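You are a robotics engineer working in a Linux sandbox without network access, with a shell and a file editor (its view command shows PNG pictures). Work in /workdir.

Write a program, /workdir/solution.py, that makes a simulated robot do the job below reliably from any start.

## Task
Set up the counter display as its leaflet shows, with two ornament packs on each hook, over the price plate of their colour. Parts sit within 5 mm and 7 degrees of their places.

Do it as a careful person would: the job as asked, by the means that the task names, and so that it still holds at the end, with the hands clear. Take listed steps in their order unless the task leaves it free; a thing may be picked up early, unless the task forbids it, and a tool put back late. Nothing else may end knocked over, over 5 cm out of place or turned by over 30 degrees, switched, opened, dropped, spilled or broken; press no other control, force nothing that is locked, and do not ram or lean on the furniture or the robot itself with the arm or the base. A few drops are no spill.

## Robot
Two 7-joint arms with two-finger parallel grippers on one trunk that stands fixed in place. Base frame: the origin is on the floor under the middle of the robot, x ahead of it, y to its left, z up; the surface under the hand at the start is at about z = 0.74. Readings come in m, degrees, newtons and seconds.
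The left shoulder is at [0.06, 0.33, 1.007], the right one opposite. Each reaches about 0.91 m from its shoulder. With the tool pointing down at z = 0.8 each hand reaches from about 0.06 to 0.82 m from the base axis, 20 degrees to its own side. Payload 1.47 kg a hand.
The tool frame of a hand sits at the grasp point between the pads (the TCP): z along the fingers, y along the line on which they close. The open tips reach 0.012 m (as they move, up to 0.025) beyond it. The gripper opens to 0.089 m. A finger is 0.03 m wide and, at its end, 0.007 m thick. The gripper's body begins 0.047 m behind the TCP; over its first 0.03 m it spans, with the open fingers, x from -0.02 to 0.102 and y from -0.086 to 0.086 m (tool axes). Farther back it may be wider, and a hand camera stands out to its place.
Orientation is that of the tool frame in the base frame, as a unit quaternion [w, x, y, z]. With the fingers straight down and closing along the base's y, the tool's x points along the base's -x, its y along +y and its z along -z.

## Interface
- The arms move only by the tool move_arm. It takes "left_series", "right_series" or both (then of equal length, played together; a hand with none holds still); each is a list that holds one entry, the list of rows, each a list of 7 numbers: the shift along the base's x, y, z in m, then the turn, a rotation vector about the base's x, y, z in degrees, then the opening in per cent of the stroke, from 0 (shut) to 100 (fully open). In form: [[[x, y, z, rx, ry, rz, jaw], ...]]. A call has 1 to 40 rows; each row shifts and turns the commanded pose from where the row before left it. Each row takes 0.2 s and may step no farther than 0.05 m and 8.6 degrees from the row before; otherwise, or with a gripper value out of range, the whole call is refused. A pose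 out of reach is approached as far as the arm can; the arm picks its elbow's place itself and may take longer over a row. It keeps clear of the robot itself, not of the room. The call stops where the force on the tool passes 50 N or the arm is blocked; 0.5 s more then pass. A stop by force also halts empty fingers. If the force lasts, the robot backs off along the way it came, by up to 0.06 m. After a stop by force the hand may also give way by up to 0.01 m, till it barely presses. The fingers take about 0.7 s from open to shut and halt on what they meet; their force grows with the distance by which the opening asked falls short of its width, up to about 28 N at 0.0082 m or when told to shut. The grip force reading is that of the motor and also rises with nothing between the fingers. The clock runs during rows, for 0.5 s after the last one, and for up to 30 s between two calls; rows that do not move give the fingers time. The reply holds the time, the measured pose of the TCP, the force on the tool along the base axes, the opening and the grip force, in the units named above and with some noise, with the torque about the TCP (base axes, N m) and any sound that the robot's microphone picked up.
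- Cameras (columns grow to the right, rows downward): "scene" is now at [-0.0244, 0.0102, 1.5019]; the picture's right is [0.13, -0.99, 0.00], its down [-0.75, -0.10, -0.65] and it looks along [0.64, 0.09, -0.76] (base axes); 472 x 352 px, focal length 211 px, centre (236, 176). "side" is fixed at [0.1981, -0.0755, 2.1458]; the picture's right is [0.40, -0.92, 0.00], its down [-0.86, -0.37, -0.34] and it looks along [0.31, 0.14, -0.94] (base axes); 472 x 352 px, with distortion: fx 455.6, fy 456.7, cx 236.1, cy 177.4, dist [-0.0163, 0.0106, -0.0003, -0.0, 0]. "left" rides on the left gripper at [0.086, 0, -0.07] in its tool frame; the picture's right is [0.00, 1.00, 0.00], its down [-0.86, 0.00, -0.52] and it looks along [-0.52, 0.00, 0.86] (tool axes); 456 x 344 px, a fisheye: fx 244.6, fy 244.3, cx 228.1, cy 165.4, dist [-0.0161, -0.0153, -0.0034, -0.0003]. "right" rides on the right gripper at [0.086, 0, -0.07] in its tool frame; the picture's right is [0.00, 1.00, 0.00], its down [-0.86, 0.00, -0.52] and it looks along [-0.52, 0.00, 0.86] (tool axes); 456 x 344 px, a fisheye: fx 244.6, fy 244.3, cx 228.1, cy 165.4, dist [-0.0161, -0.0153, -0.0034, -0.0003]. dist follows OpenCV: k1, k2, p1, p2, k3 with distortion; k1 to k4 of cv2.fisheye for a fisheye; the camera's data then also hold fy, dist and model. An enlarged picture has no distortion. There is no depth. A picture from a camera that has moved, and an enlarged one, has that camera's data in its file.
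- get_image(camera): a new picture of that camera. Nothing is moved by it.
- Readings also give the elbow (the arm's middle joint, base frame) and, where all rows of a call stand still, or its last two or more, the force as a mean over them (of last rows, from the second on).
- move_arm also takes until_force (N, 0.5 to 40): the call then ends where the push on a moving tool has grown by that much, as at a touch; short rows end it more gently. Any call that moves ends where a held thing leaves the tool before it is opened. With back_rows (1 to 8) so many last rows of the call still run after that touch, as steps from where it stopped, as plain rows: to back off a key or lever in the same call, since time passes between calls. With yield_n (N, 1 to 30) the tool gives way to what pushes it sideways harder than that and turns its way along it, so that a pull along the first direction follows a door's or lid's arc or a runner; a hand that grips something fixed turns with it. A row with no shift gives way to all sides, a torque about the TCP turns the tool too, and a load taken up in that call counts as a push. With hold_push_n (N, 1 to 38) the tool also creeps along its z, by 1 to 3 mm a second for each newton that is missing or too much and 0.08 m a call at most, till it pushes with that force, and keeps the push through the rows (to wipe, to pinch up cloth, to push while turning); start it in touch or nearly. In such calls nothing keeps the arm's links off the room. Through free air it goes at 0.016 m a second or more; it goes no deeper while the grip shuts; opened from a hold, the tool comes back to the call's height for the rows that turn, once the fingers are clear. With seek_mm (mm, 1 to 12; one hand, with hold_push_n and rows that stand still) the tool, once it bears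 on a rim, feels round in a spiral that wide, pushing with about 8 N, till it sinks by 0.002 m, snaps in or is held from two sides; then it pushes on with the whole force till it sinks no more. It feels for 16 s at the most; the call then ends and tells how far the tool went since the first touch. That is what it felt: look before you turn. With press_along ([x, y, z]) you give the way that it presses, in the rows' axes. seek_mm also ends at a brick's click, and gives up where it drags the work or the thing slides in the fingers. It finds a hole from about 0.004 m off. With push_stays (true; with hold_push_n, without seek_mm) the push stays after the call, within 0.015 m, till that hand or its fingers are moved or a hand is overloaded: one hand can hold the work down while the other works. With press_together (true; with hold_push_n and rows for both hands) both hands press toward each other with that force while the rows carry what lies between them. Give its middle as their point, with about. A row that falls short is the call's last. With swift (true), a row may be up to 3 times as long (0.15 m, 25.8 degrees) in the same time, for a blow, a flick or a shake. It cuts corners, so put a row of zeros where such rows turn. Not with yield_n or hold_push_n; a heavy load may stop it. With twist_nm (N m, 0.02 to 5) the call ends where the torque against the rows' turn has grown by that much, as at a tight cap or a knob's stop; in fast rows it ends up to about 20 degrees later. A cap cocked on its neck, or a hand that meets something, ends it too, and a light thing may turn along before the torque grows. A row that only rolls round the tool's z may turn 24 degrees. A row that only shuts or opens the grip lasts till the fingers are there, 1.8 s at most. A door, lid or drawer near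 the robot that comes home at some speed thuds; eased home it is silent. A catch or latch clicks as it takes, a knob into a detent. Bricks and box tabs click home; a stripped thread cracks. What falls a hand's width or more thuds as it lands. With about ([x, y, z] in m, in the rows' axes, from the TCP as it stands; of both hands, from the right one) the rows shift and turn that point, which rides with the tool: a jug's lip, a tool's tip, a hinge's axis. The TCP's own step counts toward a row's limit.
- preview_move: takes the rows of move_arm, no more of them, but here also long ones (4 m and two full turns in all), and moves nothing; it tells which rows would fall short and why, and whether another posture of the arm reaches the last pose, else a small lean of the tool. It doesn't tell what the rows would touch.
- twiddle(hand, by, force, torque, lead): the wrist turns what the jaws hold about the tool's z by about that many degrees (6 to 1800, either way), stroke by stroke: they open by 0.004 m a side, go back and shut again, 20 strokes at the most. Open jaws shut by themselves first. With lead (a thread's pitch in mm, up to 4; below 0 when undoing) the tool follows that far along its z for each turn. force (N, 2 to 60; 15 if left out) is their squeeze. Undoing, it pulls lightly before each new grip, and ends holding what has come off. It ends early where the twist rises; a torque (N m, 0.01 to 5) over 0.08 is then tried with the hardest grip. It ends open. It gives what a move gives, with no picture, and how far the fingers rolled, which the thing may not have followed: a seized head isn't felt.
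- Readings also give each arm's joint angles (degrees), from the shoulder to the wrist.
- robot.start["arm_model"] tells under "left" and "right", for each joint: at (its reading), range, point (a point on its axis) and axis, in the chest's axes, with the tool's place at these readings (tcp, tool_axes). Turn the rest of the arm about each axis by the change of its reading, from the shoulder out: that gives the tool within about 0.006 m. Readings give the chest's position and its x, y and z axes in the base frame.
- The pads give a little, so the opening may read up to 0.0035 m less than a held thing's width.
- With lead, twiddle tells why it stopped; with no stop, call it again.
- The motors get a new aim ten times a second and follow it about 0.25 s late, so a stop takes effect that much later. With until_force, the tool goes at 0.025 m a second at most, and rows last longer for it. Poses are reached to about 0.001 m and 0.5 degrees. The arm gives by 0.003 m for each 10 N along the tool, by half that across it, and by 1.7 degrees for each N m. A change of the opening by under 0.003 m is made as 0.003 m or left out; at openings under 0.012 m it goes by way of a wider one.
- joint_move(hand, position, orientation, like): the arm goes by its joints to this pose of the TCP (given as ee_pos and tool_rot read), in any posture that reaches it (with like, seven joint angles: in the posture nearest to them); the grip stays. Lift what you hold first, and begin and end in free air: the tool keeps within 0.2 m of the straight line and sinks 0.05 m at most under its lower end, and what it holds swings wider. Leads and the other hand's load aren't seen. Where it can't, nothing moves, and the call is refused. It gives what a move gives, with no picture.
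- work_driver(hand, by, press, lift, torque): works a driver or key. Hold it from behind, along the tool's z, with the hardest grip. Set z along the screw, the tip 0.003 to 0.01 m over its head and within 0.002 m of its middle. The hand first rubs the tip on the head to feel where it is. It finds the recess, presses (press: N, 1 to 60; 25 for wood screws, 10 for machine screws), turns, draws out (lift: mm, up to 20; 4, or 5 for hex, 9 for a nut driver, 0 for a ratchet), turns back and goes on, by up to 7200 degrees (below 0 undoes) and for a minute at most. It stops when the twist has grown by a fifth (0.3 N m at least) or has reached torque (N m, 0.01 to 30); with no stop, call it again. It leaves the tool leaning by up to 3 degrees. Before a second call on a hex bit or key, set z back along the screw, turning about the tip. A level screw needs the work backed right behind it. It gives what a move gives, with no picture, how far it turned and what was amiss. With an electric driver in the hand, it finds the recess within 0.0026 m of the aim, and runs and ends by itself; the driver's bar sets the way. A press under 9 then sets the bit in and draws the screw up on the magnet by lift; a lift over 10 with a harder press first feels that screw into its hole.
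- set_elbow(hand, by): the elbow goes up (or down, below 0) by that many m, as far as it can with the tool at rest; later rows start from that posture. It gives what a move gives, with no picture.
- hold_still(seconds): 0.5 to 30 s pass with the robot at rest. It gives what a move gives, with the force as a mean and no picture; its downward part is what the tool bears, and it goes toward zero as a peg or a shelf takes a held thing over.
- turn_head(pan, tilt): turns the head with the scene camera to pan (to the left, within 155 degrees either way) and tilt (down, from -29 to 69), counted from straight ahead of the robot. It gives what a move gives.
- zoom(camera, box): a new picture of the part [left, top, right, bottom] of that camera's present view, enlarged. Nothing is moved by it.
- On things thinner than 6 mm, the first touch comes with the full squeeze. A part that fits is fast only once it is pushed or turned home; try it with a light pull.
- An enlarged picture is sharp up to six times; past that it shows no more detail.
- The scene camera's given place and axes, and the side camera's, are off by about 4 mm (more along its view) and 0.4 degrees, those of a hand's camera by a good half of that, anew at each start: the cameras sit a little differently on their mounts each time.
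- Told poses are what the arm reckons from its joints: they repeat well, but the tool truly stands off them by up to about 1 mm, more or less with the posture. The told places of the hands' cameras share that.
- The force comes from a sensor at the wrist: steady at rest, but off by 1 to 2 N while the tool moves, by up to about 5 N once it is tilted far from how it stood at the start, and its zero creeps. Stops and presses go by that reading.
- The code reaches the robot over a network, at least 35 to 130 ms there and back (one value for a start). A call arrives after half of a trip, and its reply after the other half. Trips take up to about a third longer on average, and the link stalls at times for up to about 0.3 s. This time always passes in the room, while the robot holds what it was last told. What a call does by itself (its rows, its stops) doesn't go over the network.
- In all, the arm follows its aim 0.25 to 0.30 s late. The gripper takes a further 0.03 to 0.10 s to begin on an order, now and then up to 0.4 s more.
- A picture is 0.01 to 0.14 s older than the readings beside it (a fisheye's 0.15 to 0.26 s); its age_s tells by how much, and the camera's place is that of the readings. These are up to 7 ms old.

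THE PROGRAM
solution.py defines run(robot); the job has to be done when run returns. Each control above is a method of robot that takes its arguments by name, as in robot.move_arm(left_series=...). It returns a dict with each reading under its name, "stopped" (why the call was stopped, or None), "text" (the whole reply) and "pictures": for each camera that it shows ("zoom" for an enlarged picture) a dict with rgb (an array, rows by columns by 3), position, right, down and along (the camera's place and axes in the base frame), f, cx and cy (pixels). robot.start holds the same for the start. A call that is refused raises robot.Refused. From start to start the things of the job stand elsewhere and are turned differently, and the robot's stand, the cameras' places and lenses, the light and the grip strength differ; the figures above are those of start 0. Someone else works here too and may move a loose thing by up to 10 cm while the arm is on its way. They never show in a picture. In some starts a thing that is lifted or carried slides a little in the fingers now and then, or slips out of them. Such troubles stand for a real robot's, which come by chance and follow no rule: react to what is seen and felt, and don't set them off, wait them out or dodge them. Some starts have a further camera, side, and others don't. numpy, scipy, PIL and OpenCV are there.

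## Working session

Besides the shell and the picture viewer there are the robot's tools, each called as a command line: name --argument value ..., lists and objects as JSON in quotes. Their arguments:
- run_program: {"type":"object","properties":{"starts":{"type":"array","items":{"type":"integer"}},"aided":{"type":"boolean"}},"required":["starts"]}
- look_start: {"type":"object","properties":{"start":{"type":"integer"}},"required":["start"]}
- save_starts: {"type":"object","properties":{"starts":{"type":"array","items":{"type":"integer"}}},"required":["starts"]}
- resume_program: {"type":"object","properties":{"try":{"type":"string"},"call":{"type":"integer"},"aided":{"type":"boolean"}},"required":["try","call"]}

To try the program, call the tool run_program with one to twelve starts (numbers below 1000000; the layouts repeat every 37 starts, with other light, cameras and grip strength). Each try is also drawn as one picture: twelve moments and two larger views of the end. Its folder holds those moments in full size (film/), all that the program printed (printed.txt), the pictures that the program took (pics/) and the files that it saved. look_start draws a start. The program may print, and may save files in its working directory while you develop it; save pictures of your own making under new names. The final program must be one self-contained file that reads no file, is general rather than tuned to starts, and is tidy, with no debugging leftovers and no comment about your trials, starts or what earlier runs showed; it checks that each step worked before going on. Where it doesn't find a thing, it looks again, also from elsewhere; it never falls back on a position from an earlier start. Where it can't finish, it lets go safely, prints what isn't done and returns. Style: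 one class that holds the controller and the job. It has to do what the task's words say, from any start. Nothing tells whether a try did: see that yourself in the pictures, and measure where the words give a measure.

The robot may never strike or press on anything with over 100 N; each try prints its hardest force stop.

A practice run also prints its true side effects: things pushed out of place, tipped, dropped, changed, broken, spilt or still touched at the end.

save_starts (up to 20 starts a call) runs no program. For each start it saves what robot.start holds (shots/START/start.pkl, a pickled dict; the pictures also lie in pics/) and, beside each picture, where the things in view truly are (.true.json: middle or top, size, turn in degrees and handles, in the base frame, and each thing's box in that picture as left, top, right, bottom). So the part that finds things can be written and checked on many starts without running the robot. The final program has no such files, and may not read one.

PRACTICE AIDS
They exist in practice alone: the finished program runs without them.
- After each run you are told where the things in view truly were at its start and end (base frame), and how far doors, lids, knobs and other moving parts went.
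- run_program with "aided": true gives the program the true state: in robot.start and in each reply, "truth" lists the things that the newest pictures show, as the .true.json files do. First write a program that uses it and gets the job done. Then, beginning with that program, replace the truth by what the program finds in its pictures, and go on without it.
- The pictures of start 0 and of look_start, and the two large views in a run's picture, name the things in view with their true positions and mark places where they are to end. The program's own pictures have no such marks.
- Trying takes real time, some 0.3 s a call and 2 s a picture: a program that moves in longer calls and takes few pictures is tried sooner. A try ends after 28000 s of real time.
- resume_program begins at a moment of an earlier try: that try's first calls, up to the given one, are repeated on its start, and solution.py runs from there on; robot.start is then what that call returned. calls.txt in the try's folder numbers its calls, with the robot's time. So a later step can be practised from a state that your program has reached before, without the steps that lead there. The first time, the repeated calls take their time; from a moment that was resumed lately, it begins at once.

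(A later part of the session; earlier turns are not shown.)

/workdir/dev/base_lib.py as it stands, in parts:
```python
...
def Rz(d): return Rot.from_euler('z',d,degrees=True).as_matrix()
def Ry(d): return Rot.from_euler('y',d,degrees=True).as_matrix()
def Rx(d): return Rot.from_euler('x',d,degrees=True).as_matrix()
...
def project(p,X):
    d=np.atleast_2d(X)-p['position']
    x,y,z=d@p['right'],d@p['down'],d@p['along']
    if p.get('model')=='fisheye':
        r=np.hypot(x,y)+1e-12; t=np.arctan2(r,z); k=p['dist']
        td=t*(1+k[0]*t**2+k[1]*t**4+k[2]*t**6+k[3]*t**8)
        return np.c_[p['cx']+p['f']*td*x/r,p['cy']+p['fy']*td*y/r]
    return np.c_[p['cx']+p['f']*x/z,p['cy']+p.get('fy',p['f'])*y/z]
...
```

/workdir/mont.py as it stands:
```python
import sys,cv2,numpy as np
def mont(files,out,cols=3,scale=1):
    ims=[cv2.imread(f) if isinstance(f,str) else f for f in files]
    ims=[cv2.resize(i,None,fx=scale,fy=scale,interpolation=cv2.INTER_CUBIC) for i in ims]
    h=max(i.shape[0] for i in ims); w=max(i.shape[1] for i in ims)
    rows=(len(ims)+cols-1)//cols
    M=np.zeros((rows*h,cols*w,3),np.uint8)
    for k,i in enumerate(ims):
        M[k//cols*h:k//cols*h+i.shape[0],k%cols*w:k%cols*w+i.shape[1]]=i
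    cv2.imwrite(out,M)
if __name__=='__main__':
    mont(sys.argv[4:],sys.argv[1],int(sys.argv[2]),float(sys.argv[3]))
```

View /workdir/v/a.png

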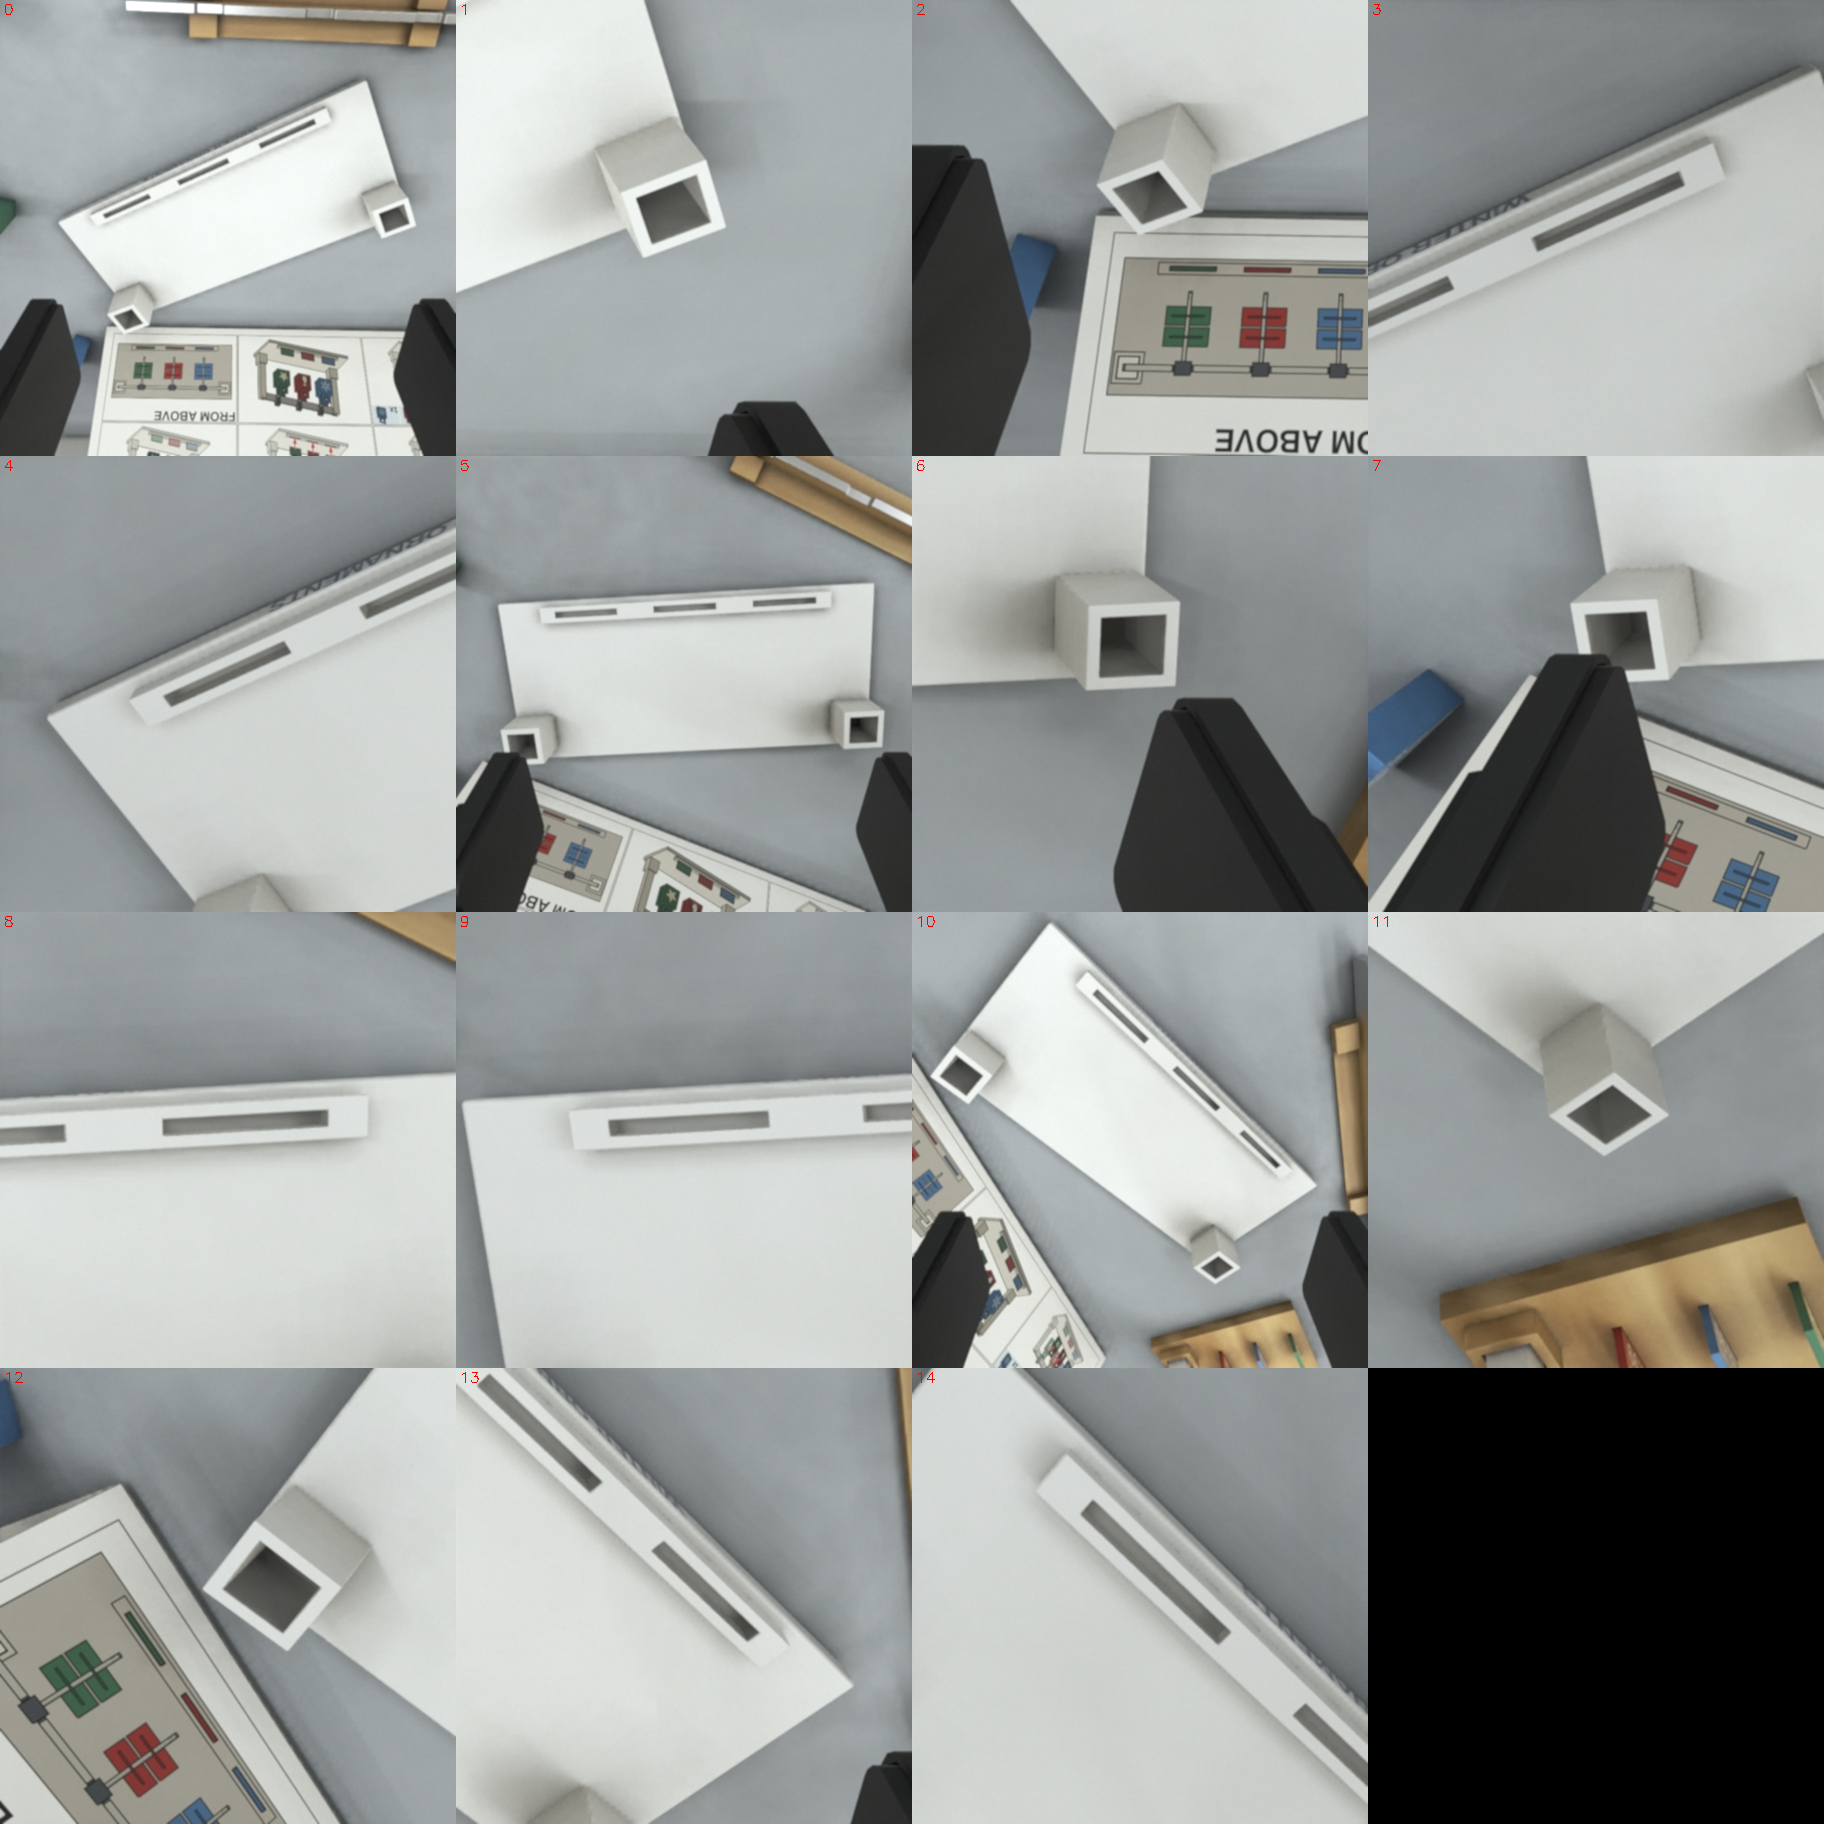

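View /workdir/v/b.png

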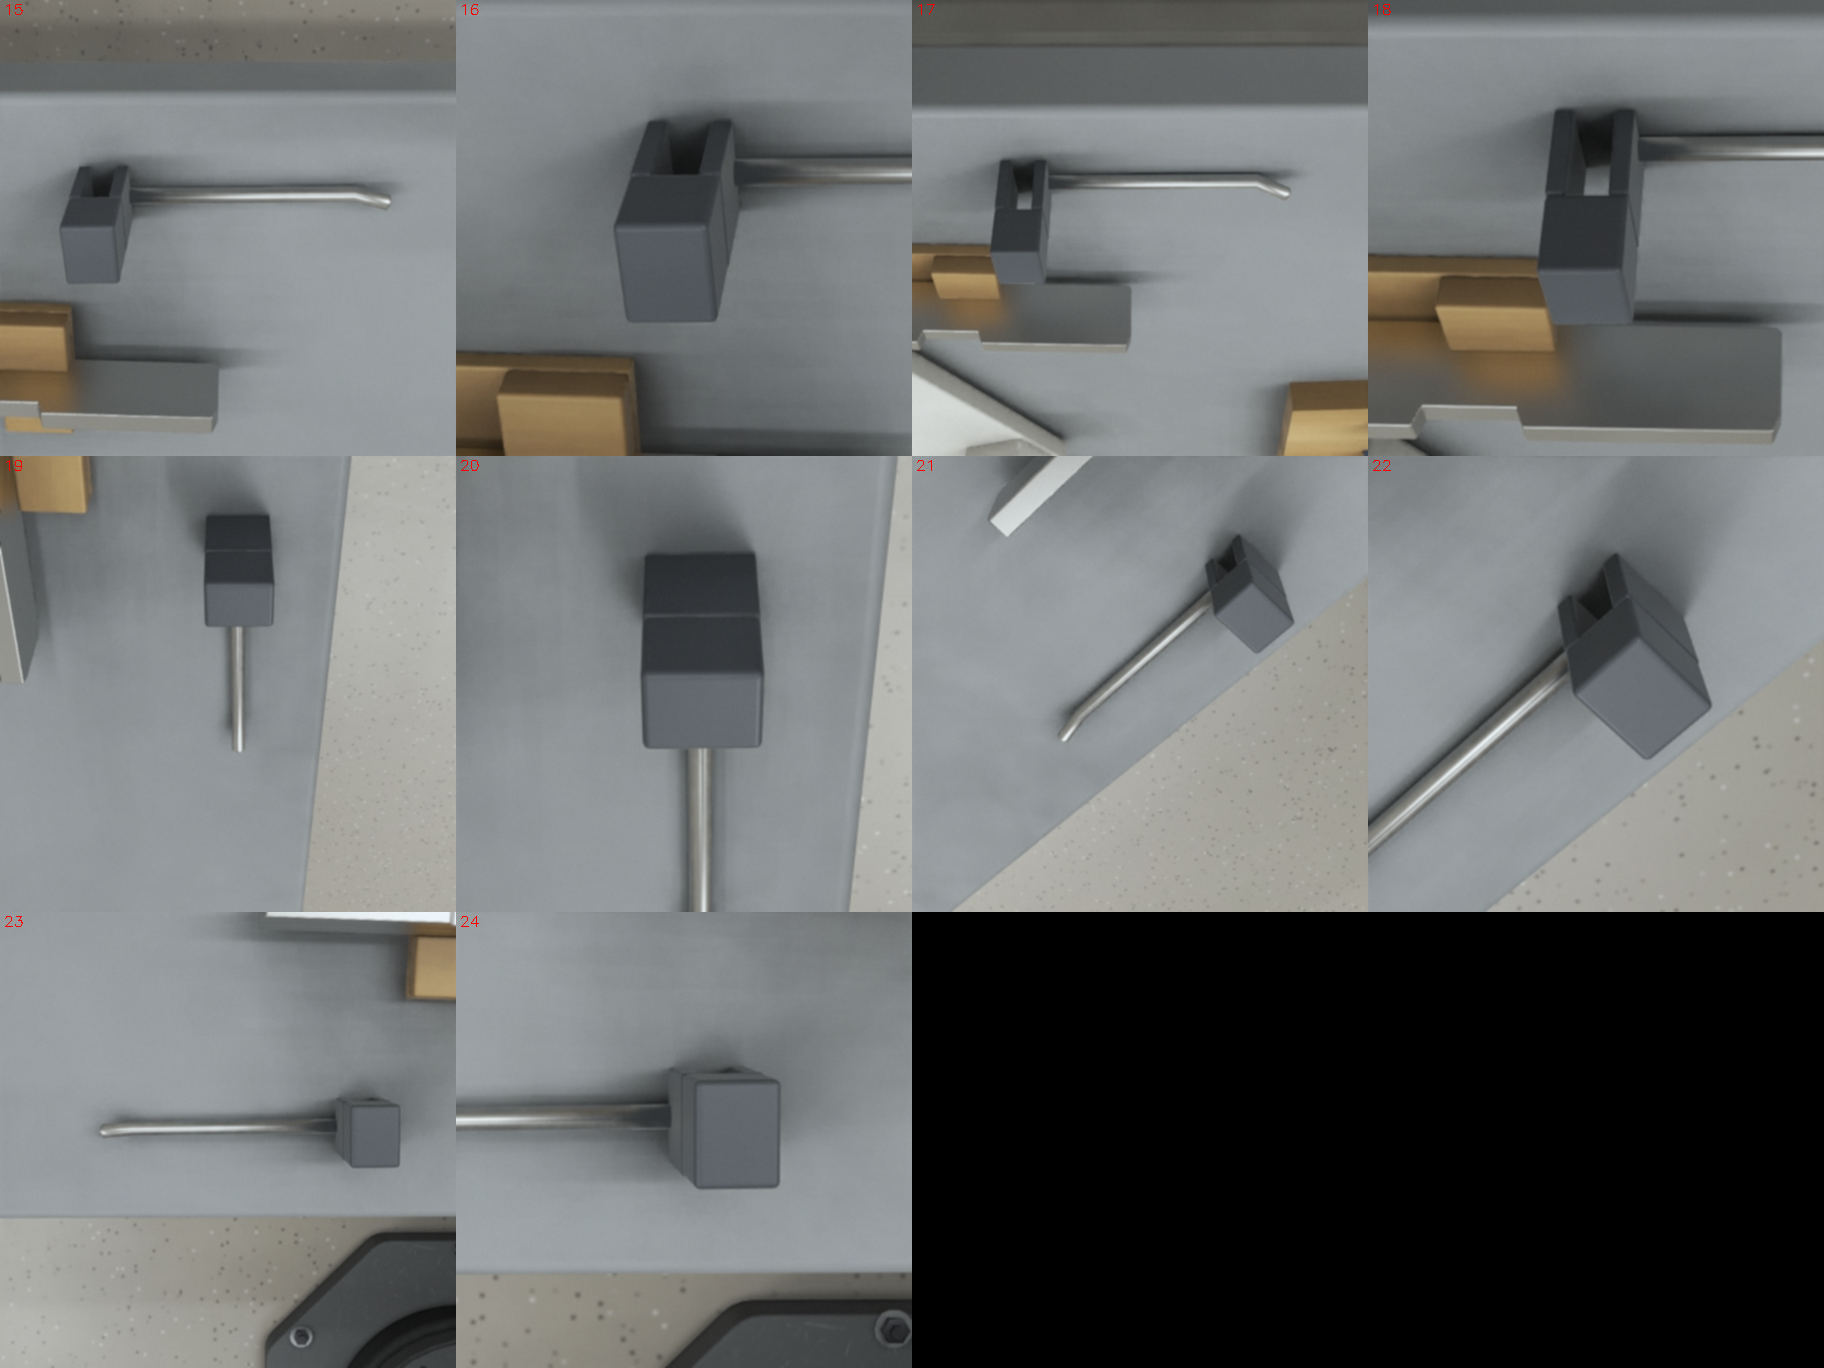

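View /workdir/v/c.png

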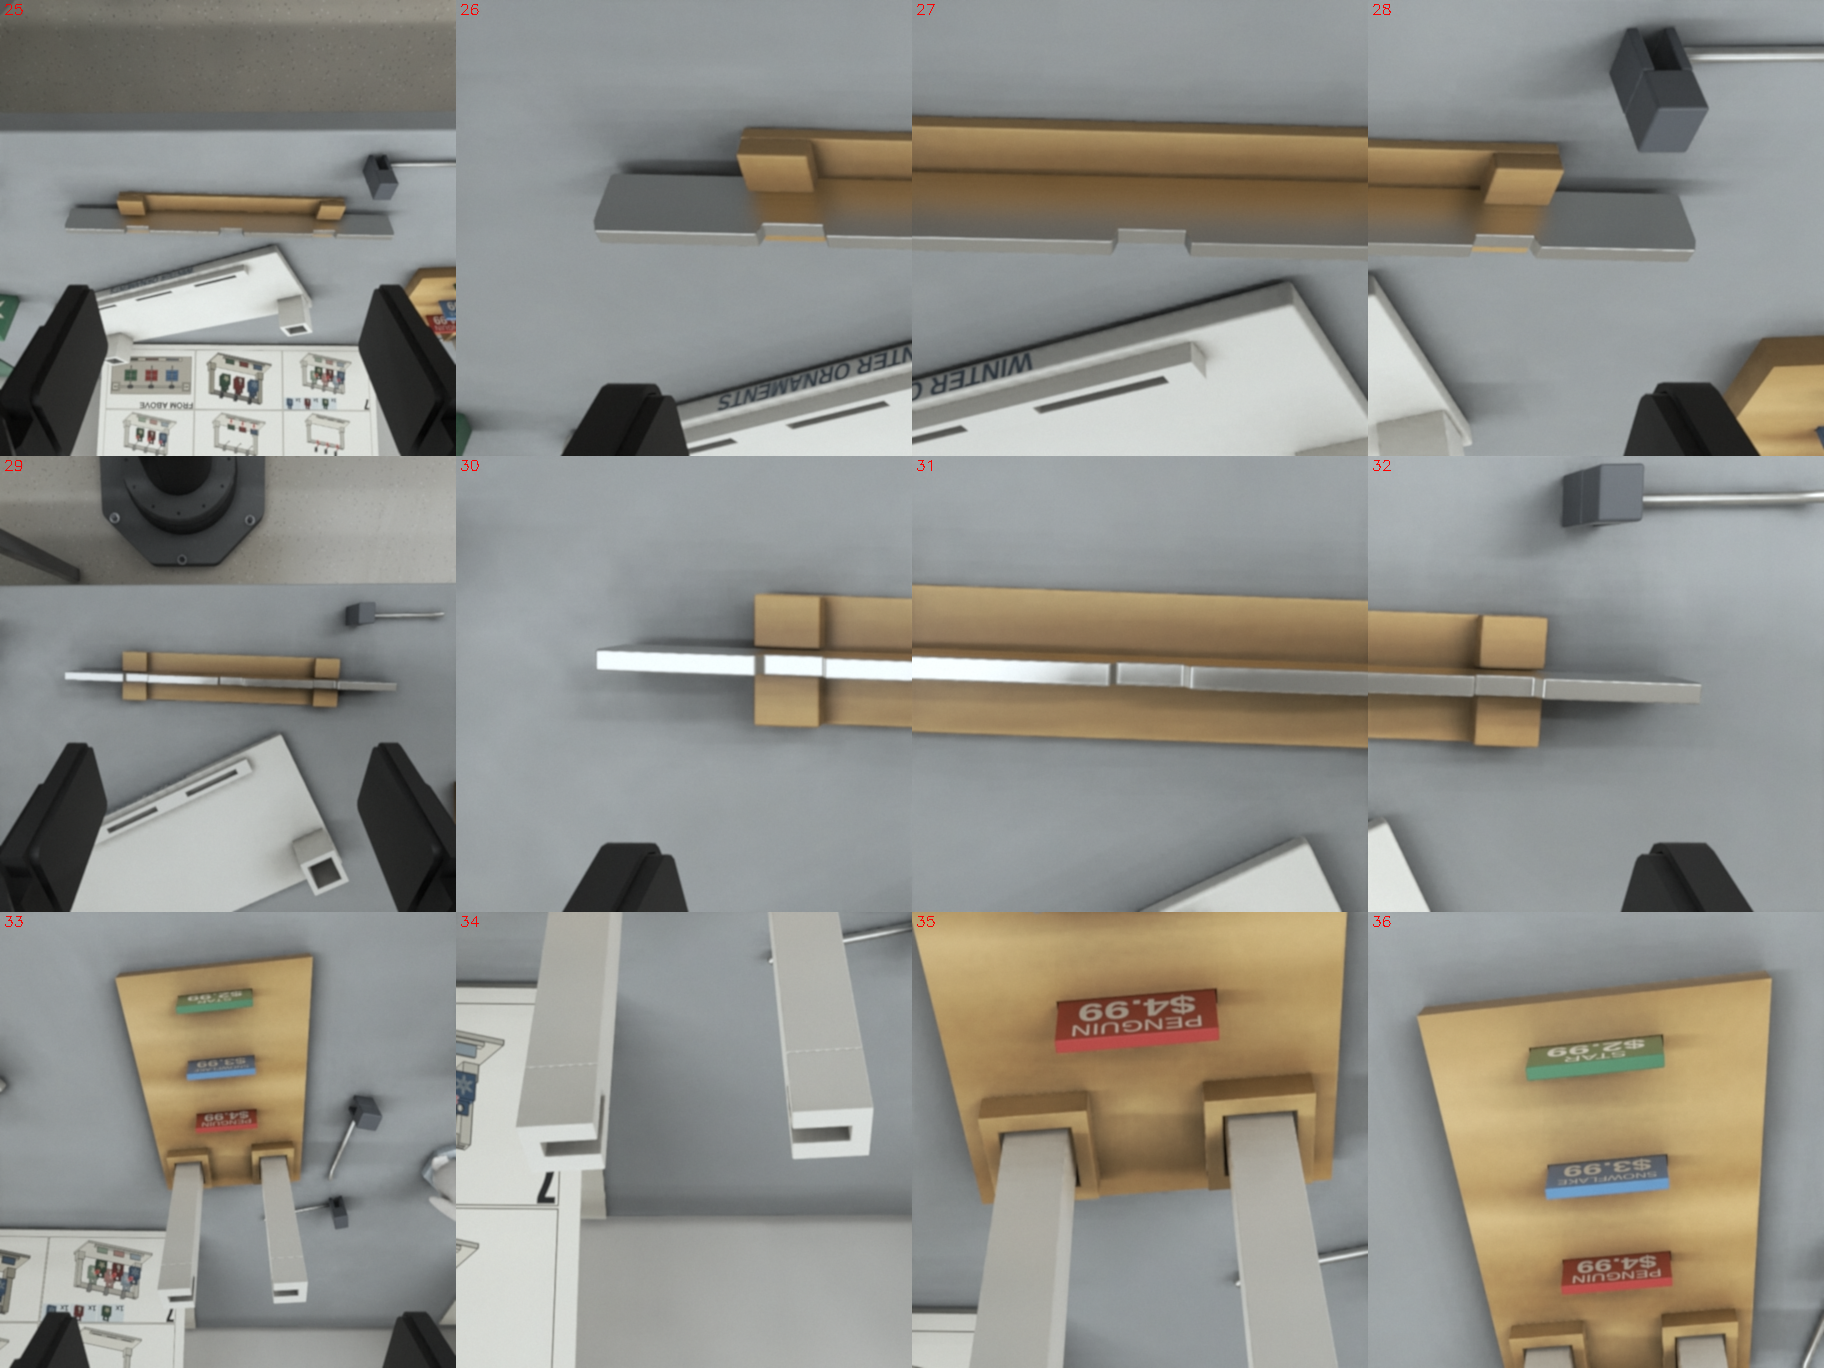

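View /workdir/v/d.png

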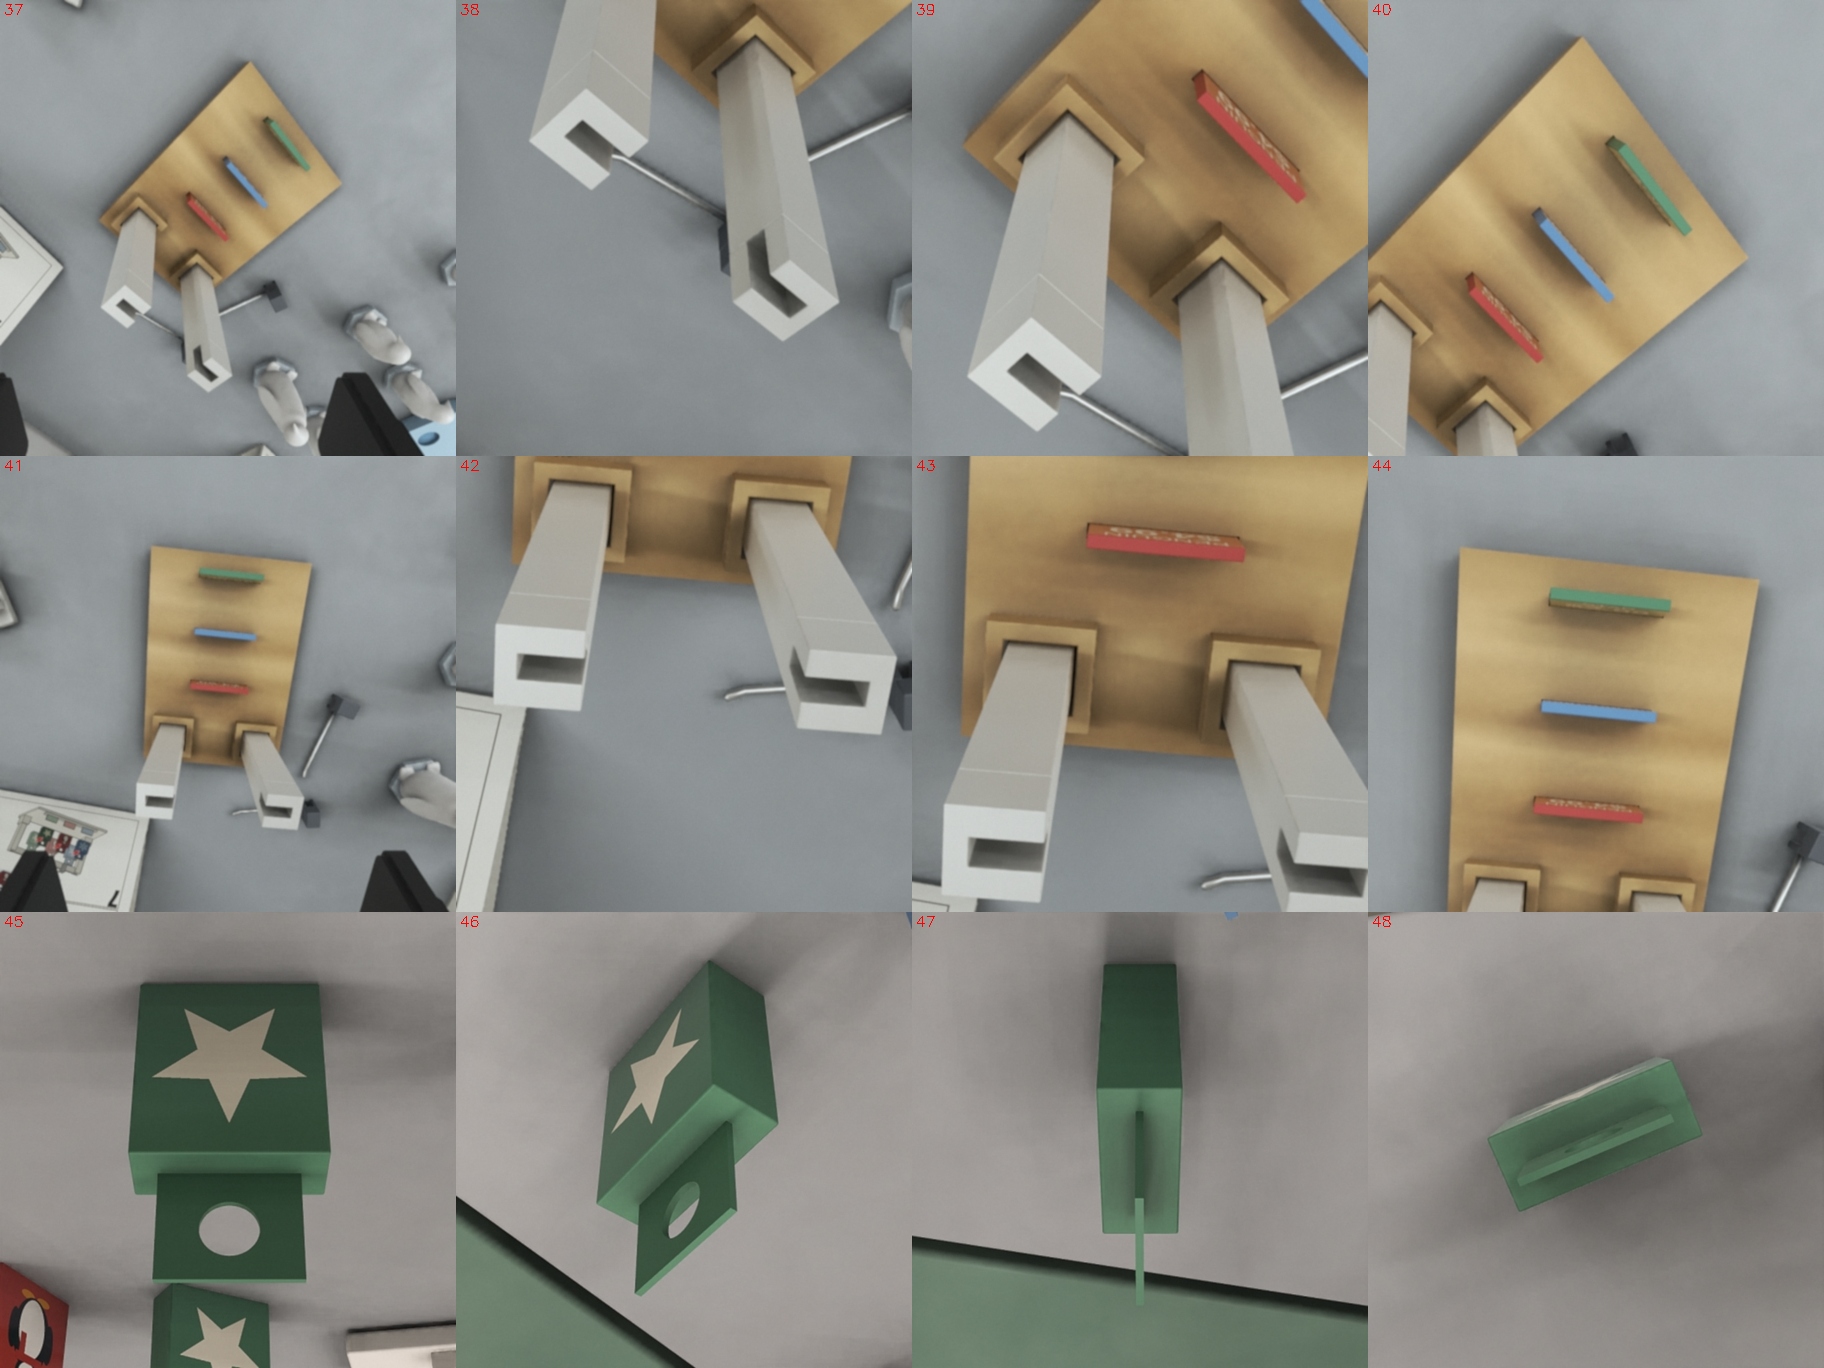

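```bash
cd /workdir; cat > dev/dimfit.py <<'E'
import numpy as np, cv2, pickle, sys
from scipy.optimize import least_squares
from scipy.spatial.transform import Rotation as Rot
sys.path.insert(0,'/workdir'); sys.path.insert(0,'/workdir/dev')
from base_lib import *
from mont import mont
def box(cx,cy,sx,sy,z0,z1): return np.array([[cx-sx/2,cy-sy/2,z0],[cx+sx/2,cy+sy/2,z1]])
def B(x0,x1,y0,y1,z0,z1): return np.array([[min(x0,x1),min(y0,y1),z0],[max(x0,x1),max(y0,y1),z1]])
def ring(cx,cy,ox,oy,ix,iy,z0,z1):
    return [B(cx-ox/2,cx+ox/2,cy+s*iy/2,cy+s*oy/2,z0,z1) for s in(-1,1)]+[B(cx+s*ix/2,cx+s*ox/2,cy-iy/2,cy+iy/2,z0,z1) for s in(-1,1)]
def m_base(d):
    b=[box(0,0,d['L'],d['W'],0,d['t'])]
    for s in(-1,1): b+=ring(s*d['sx'],d['sy'],d['so'],d['so'],d['si'],d['si'],d['t'],d['sh'])
    for s in(-1,1): b.append(B(-d['rl']/2,d['rl']/2,d['ry']+s*d['sw']/2,d['ry']+s*d['rw']/2,d['t'],d['rh']))
    xs=[-d['rl']/2]+[k*d['p']+s*d['sl']/2 for k in(-1,0,1) for s in(-1,1)]+[d['rl']/2]
    for i in range(4): b.append(B(xs[2*i],xs[2*i+1],d['ry']-d['sw']/2,d['ry']+d['sw']/2,d['t'],d['rh']))
    return dict(boxes=b)
def m_up(d):
    w=d['w']/2; z=d['H']-d['sd']
    return dict(boxes=[box(0,0,2*w,2*w,0,z)]+[B(-w,w,s*d['sw']/2,s*w,z,d['H']) for s in(-1,1)]+[B(-w,-w+d['wall'],-d['sw']/2,d['sw']/2,z,d['H'])])
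def m_bar(d):
    t=d['t']/2; z=d['H']-d['nd']
    xs=[-d['L']/2]+[k*d['p']+s*d['nw']/2 for k in(-1,0,1) for s in(-1,1)]+[d['L']/2]
    return dict(boxes=[box(0,0,d['L'],d['t'],0,z)]+[B(xs[2*i],xs[2*i+1],-t,t,z,d['H']) for i in range(4)])
def m_hook(d):
    w=d['w']/2
    return dict(boxes=[box(0,0,d['w'],d['D'],d['h'],d['H'])]+[B(-w,w,s*d['g']/2,s*d['D']/2,0,d['h']) for s in(-1,1)],
      rods=[([0,-d['D']/2,d['z0']],[0,-d['y1'],d['z1']],d['r']),([0,-d['y1'],d['z1']],[0,-d['y2'],d['z2']],d['r'])])
def m_plate(d): return dict(boxes=[box(0,0,d['L'],d['t'],0,d['H'])])
def m_pack(d): return dict(boxes=[box(0,0,d['L'],d['W'],0,d['h']),box(0,0,d['tw'],d['tt'],d['h'],d['H'])],holes=[(s*d['tt']/2,d['hz'],d['hr']) for s in(-1,1)])
def m_rack(d):
    b=[box(0,d['y'],d['L'],d['W'],0,d['t'])]
    for s in(-1,1): b+=ring(s*d['sx'],0,d['so'],d['so'],d['si'],d['si'],d['t'],d['sh'])
    return dict(boxes=b)
def m_rest(d):
    return dict(boxes=[box(0,0,d['L'],d['W'],0,d['t'])]+[B(s*d['L']/2,s*(d['L']/2-d['bl']),q*d['g']/2,q*d['W']/2,d['t'],d['h']) for s in(-1,1) for q in(-1,1)])
def inside(boxes,P):
    b=np.array(boxes); return ((P[:,None]>b[:,0])&(P[:,None]<b[:,1])).all(2).any(1)
def spec(m,step=1.5):
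    out=[]
    for i,b in enumerate(m['boxes']):
        for a in range(3):
            u,v=(a+1)%3,(a+2)%3; n=max(1,int((b[1,a]-b[0,a])/step))
            for su in(0,1):
                for sv in(0,1):
                    for f in (np.arange(n)+.5)/n:
                        w=np.zeros(3); w[a]=f; w[u]=su; w[v]=sv; out.append([i,a,*w])
    S=np.array(out); P,D=pts(m,S)
    U,V=np.roll(D,1,1),np.roll(D,2,1)
    c=sum(inside(m['boxes'],P+.05*(a*U+b*V)).astype(int) for a in(-1,1) for b in(-1,1))
    k=(c==1)|(c==3)
    return S[k],c[k]==1
def pts(m,S):
    b=np.array(m['boxes'])[S[:,0].astype(int)]
    return b[:,0]+(b[:,1]-b[:,0])*S[:,2:],np.eye(3)[S[:,1].astype(int)]
def allpts(m,S,eye):
    P,D=pts(m,S); P=[P];D=[D]
    for (a,b,r),n in zip(m.get('rods',[]),(36,6)):
        a,b=np.array(a),np.array(b); t=(b-a)/np.linalg.norm(b-a); c=a+np.outer((np.arange(n)+.5)/n,b-a)
        o=np.cross(t,c-eye); o/=np.linalg.norm(o,axis=1)[:,None]
        for s in(-1,1): P.append(c+s*r*o); D.append(np.tile(t,(n,1)))
    if m.get('rods'):
        a,b,r=m['rods'][-1]; a,b=np.array(a),np.array(b)
    for y,z,r in m.get('holes',[]):
        a=np.arange(28)*2*np.pi/28
        P.append(np.c_[r*np.cos(a),y+0*a,z+r*np.sin(a)]); D.append(np.c_[-np.sin(a),0*a,np.cos(a)])
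    return np.vstack(P),np.vstack(D)
def hidden(m,P,eye,eps=.15):
    b=np.array(m['boxes']); d=eye-P; L=np.linalg.norm(d,axis=1)[:,None]; d=d/L; d[abs(d)<1e-9]=1e-9
    t0=(b[None,:,0]+.02-P[:,None])/d[:,None]; t1=(b[None,:,1]-.02-P[:,None])/d[:,None]
    a=np.minimum(t0,t1).max(2); z=np.maximum(t0,t1).min(2)
    h=(z>np.maximum(a,0)+1e-6)&(z>eps)&(a<L)
    if m.get('holes'):
        y,zc,r=m['holes'][0]; s=(-P[:,1])/d[:,1]; Q=P+2*s[:,None]*d
        thru=(np.hypot(P[:,0],P[:,2]-zc)<r+.1)&(abs(abs(P[:,1])-abs(y))<.01)&(np.hypot(Q[:,0],Q[:,2]-zc)<r)
        h[thru,1]=False
    return h.any(1)
def T6(v):
    T=np.eye(4); T[:3,:3]=Rz(v[5])@Ry(v[4])@Rx(v[3]); T[:3,3]=v[:3]; return T
def camT(p,mount):
    T=np.eye(4); T[:3,:3]=np.c_[p['right'],p['down'],p['along']]; u,_,vt=np.linalg.svd(T[:3,:3]); T[:3,:3]=u@vt; T[:3,3]=p['position']*1000
    return T@T6(mount)
def prj(p,M,P):
    Q=P@M[:3,:3].T+M[:3,3]; return np.c_[p['cx']+p['f']*Q[:,0]/Q[:,2],p['cy']+p['f']*Q[:,1]/Q[:,2]]
def measure(im,u,n,L):
    s=np.arange(-L-1,L+1.01,0.5); t=np.c_[-n[:,1],n[:,0]]
    pr=0
    for k in(-2,-1,0,1,2):
        X=u[:,None]+s[None,:,None]*n[:,None]+k*t[:,None]-0.5
        pr=pr+cv2.remap(im,X[...,0].astype('f'),X[...,1].astype('f'),cv2.INTER_LINEAR,borderMode=cv2.BORDER_REPLICATE)/5
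    g=np.linalg.norm(pr[:,2:]-pr[:,:-2],axis=2)/np.sqrt(3); s=s[1:-1]
    pk=(g[:,1:-1]>=g[:,:-2])&(g[:,1:-1]>g[:,2:])
    sc=np.where(pk,np.sqrt(g[:,1:-1])*np.exp(-.5*(s[1:-1]/(L*.6))**2),0); j=sc.argmax(1)+1; i=np.arange(len(u))
    a,b,c=g[i,j-1],g[i,j],g[i,j+1]
    off=s[j]+.25*(a-c)/np.minimum(a-2*b+c,-1e-6)
    return off,np.where(sc.max(1)>0,b,0)
class Prob:
    def __init__(s,shots): s.shots=shots; s.objs={}; s.dims={}; s.fn={}; s.mount={'left':np.zeros(6),'right':np.zeros(6),'scene':np.zeros(6)}; s.ims={}; s.bias=0.; s.jit={}
    def im(s,i):
        if i not in s.ims: s.ims[i]=cv2.GaussianBlur(s.shots[i]['rgb'].astype('f'),(0,0),0.8)
        return s.ims[i]
    def M(s,o,i):
        p=s.shots[i]; J=np.eye(4); J[:3,3]=s.jit.get(s.key(i),np.zeros(3))
        return np.linalg.inv(J@camT(p,s.mount[p['cam']]))@T6(s.objs[o]['pose'])
    def key(s,i): return tuple(s.shots[i]['state'][s.shots[i]['cam']+'_ee_pos']) if s.shots[i]['cam']!='scene' else 0
    def model(s,o): k=s.objs[o]['kind']; return s.fn[k](s.dims[k])
    def collect(s,names,Lmm,Lmin=2.5):
        obs=[]
        for o in names:
            m=s.model(o); S,cv=spec(m)
            for i in s.objs[o]['views']:
                p=s.shots[i]; M=s.M(o,i); eye=np.linalg.inv(M)[:3,3]
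                P,D=allpts(m,S,eye); u=prj(p,M,P); t=prj(p,M,P+D)-u; tl=np.linalg.norm(t,axis=1); t/=tl[:,None]; n=np.c_[-t[:,1],t[:,0]]
                H,W=p['rgb'].shape[:2]
                k=~hidden(m,P,eye)&(u>5).all(1)&(u[:,0]<W-5)&(u[:,1]<H-5)
                k[:len(cv)]&=cv
                for q in s.objs:
                    if q!=o:
                        A=np.linalg.inv(T6(s.objs[q]['pose']))@T6(s.objs[o]['pose'])
                        k&=~hidden({'boxes':s.model(q)['boxes']},P@A[:3,:3].T+A[:3,3],A[:3,:3]@eye+A[:3,3])
                k=np.flatnonzero(k)
                if not len(k): continue
                px=p['f']/np.linalg.norm(eye-P.mean(0))
                off,g=measure(s.im(i),u[k],n[k],max(Lmin,Lmm*px))
                ok=g>1.5
                obs.append(dict(o=o,i=i,S=S,k=k[ok],q=(u[k]+off[:,None]*n[k])[ok],n=n[k][ok],w=np.minimum(g[ok]/8,1)**.5,all=u[k]))
        return obs
    def solve(s,names,Lmm,dims={},cams=(),dof={},jit=0):
        obs=s.collect(names,Lmm)
        var=[]
        for o in names:
            for j in dof.get(o,(0,1,5)): var.append((s.objs[o]['pose'],j,1e3))
        for k,ks in dims.items():
            for j in ks: var.append((s.dims[k],j,1e3))
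        for c in cams:
            for j in range(6): var.append((s.mount[c],j,3 if j<3 else .4))
        if jit:
            for k in {s.key(ob['i']) for ob in obs}:
                s.jit.setdefault(k,np.zeros(3))
                for j in range(3): var.append((s.jit[k],j,jit))
        x0=np.array([a[j] for a,j,_ in var],float); sg=np.array([v[2] for v in var])
        def res(x):
            for (a,j,_),v in zip(var,x): a[j]=v
            ms={o:s.model(o) for o in names}; r=[]
            for ob in obs:
                M=s.M(ob['o'],ob['i']); P,_=allpts(ms[ob['o']],ob['S'],np.linalg.inv(M)[:3,3])
                r.append(((prj(s.shots[ob['i']],M,P[ob['k']])-ob['q'])*ob['n']).sum(1)*ob['w'])
            r=np.concatenate(r); c=max(0.6,Lmm*1.2)
            r=np.sign(r)*c*np.sqrt(np.log1p((r/c)**2))
            return np.r_[r,np.where(sg<100,x,x-x0)/sg*3]
        R=least_squares(res,x0,max_nfev=6,diff_step=None,x_scale=1); r=res(R.x)
        print('L',Lmm,'n',len(r),'med %.3f'%np.median(abs(r)))
        return obs
    def draw(s,names,out,cols=4,sc=1,only=None):
        obs=s.collect(names,0.3); ims={}
        for ob in obs:
            if only and ob['i'] not in only: continue
            im=ims.setdefault(ob['i'],cv2.resize(s.shots[ob['i']]['rgb'][:,:,::-1].copy(),None,fx=sc,fy=sc,interpolation=cv2.INTER_CUBIC))
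            for u in ob['all']: cv2.circle(im,tuple(((u*sc-.5)*16).astype(int)),12,(255,0,255),-1,cv2.LINE_AA,4)
        mont([ims[k] for k in sorted(ims)],out,cols)
    def report(s):
        for k,d in s.dims.items(): print(k,{a:round(float(b),2) for a,b in d.items()})
        for k,d in s.objs.items(): print(k,np.round(d['pose'],2))
        for k,d in s.mount.items(): print(k,np.round(d,2))
        print(np.round(list(s.jit.values()),2).tolist())
E
cat > dev/fit1.py <<'E'
from dimfit import *
sh=pickle.load(open('/workdir/runs/005_start0/shots.pkl','rb'))
P=Prob(sh)
P.fn=dict(base=m_base,up=m_up,bar=m_bar,hook=m_hook,plate=m_plate,pack=m_pack,rack=m_rack,rest=m_rest)
P.dims=dict(base=dict(L=290,W=130,t=10,sx=127,sy=47,so=30,si=22,sh=46,rl=220,rw=13,ry=-52,rh=18,sl=48,sw=5.5,p=75))
P.objs=dict(base=dict(kind='base',pose=np.array([648,62,740,0,0,-64.]),views=range(15)))
for L in(5,3,2): P.solve(['base'],L,cams=['left'])
for L in(3,2,1.5,1,.6): P.solve(['base'],L,cams=['left'],dims={'base':list(P.dims['base'])},jit=.4)
P.report(); P.draw(['base'],'/workdir/v/a.png',5,.85)
pickle.dump((P.dims,P.objs,P.mount,P.jit),open('/workdir/dev/f1.pkl','wb'))
E
cd dev; time python3 fit1.py
```

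```text
L 5 n 8363 med 1.715
L 3 n 8245 med 1.073
L 2 n 7976 med 0.909
L 3 n 8497 med 0.606
L 2 n 7873 med 0.375
L 1.5 n 7811 med 0.344
L 1 n 7771 med 0.310
L 0.6 n 7721 med 0.273
base {'L': 290.88, 'W': 130.22, 't': 7.65, 'sx': 128.37, 'sy': 48.05, 'so': 29.15, 'si': 20.54, 'sh': 42.35, 'rl': 220.76, 'rw': 12.83, 'ry': -50.94, 'rh': 16.24, 'sl': 47.14, 'sw': 3.47, 'p': 75.23}
base [646.87  62.04 740.     0.     0.   -64.22]
left [-2.22 -0.68 -0.32 -0.19 -0.14 -0.03]
right [0. 0. 0. 0. 0. 0.]
scene [0. 0. 0. 0. 0. 0.]
[[-0.11, -0.1, -0.23], [0.47, 0.39, 0.26], [-0.36, -0.29, -0.19]]
real	0m6.328s
user	0m9.734s
sys	0m0.200s
```

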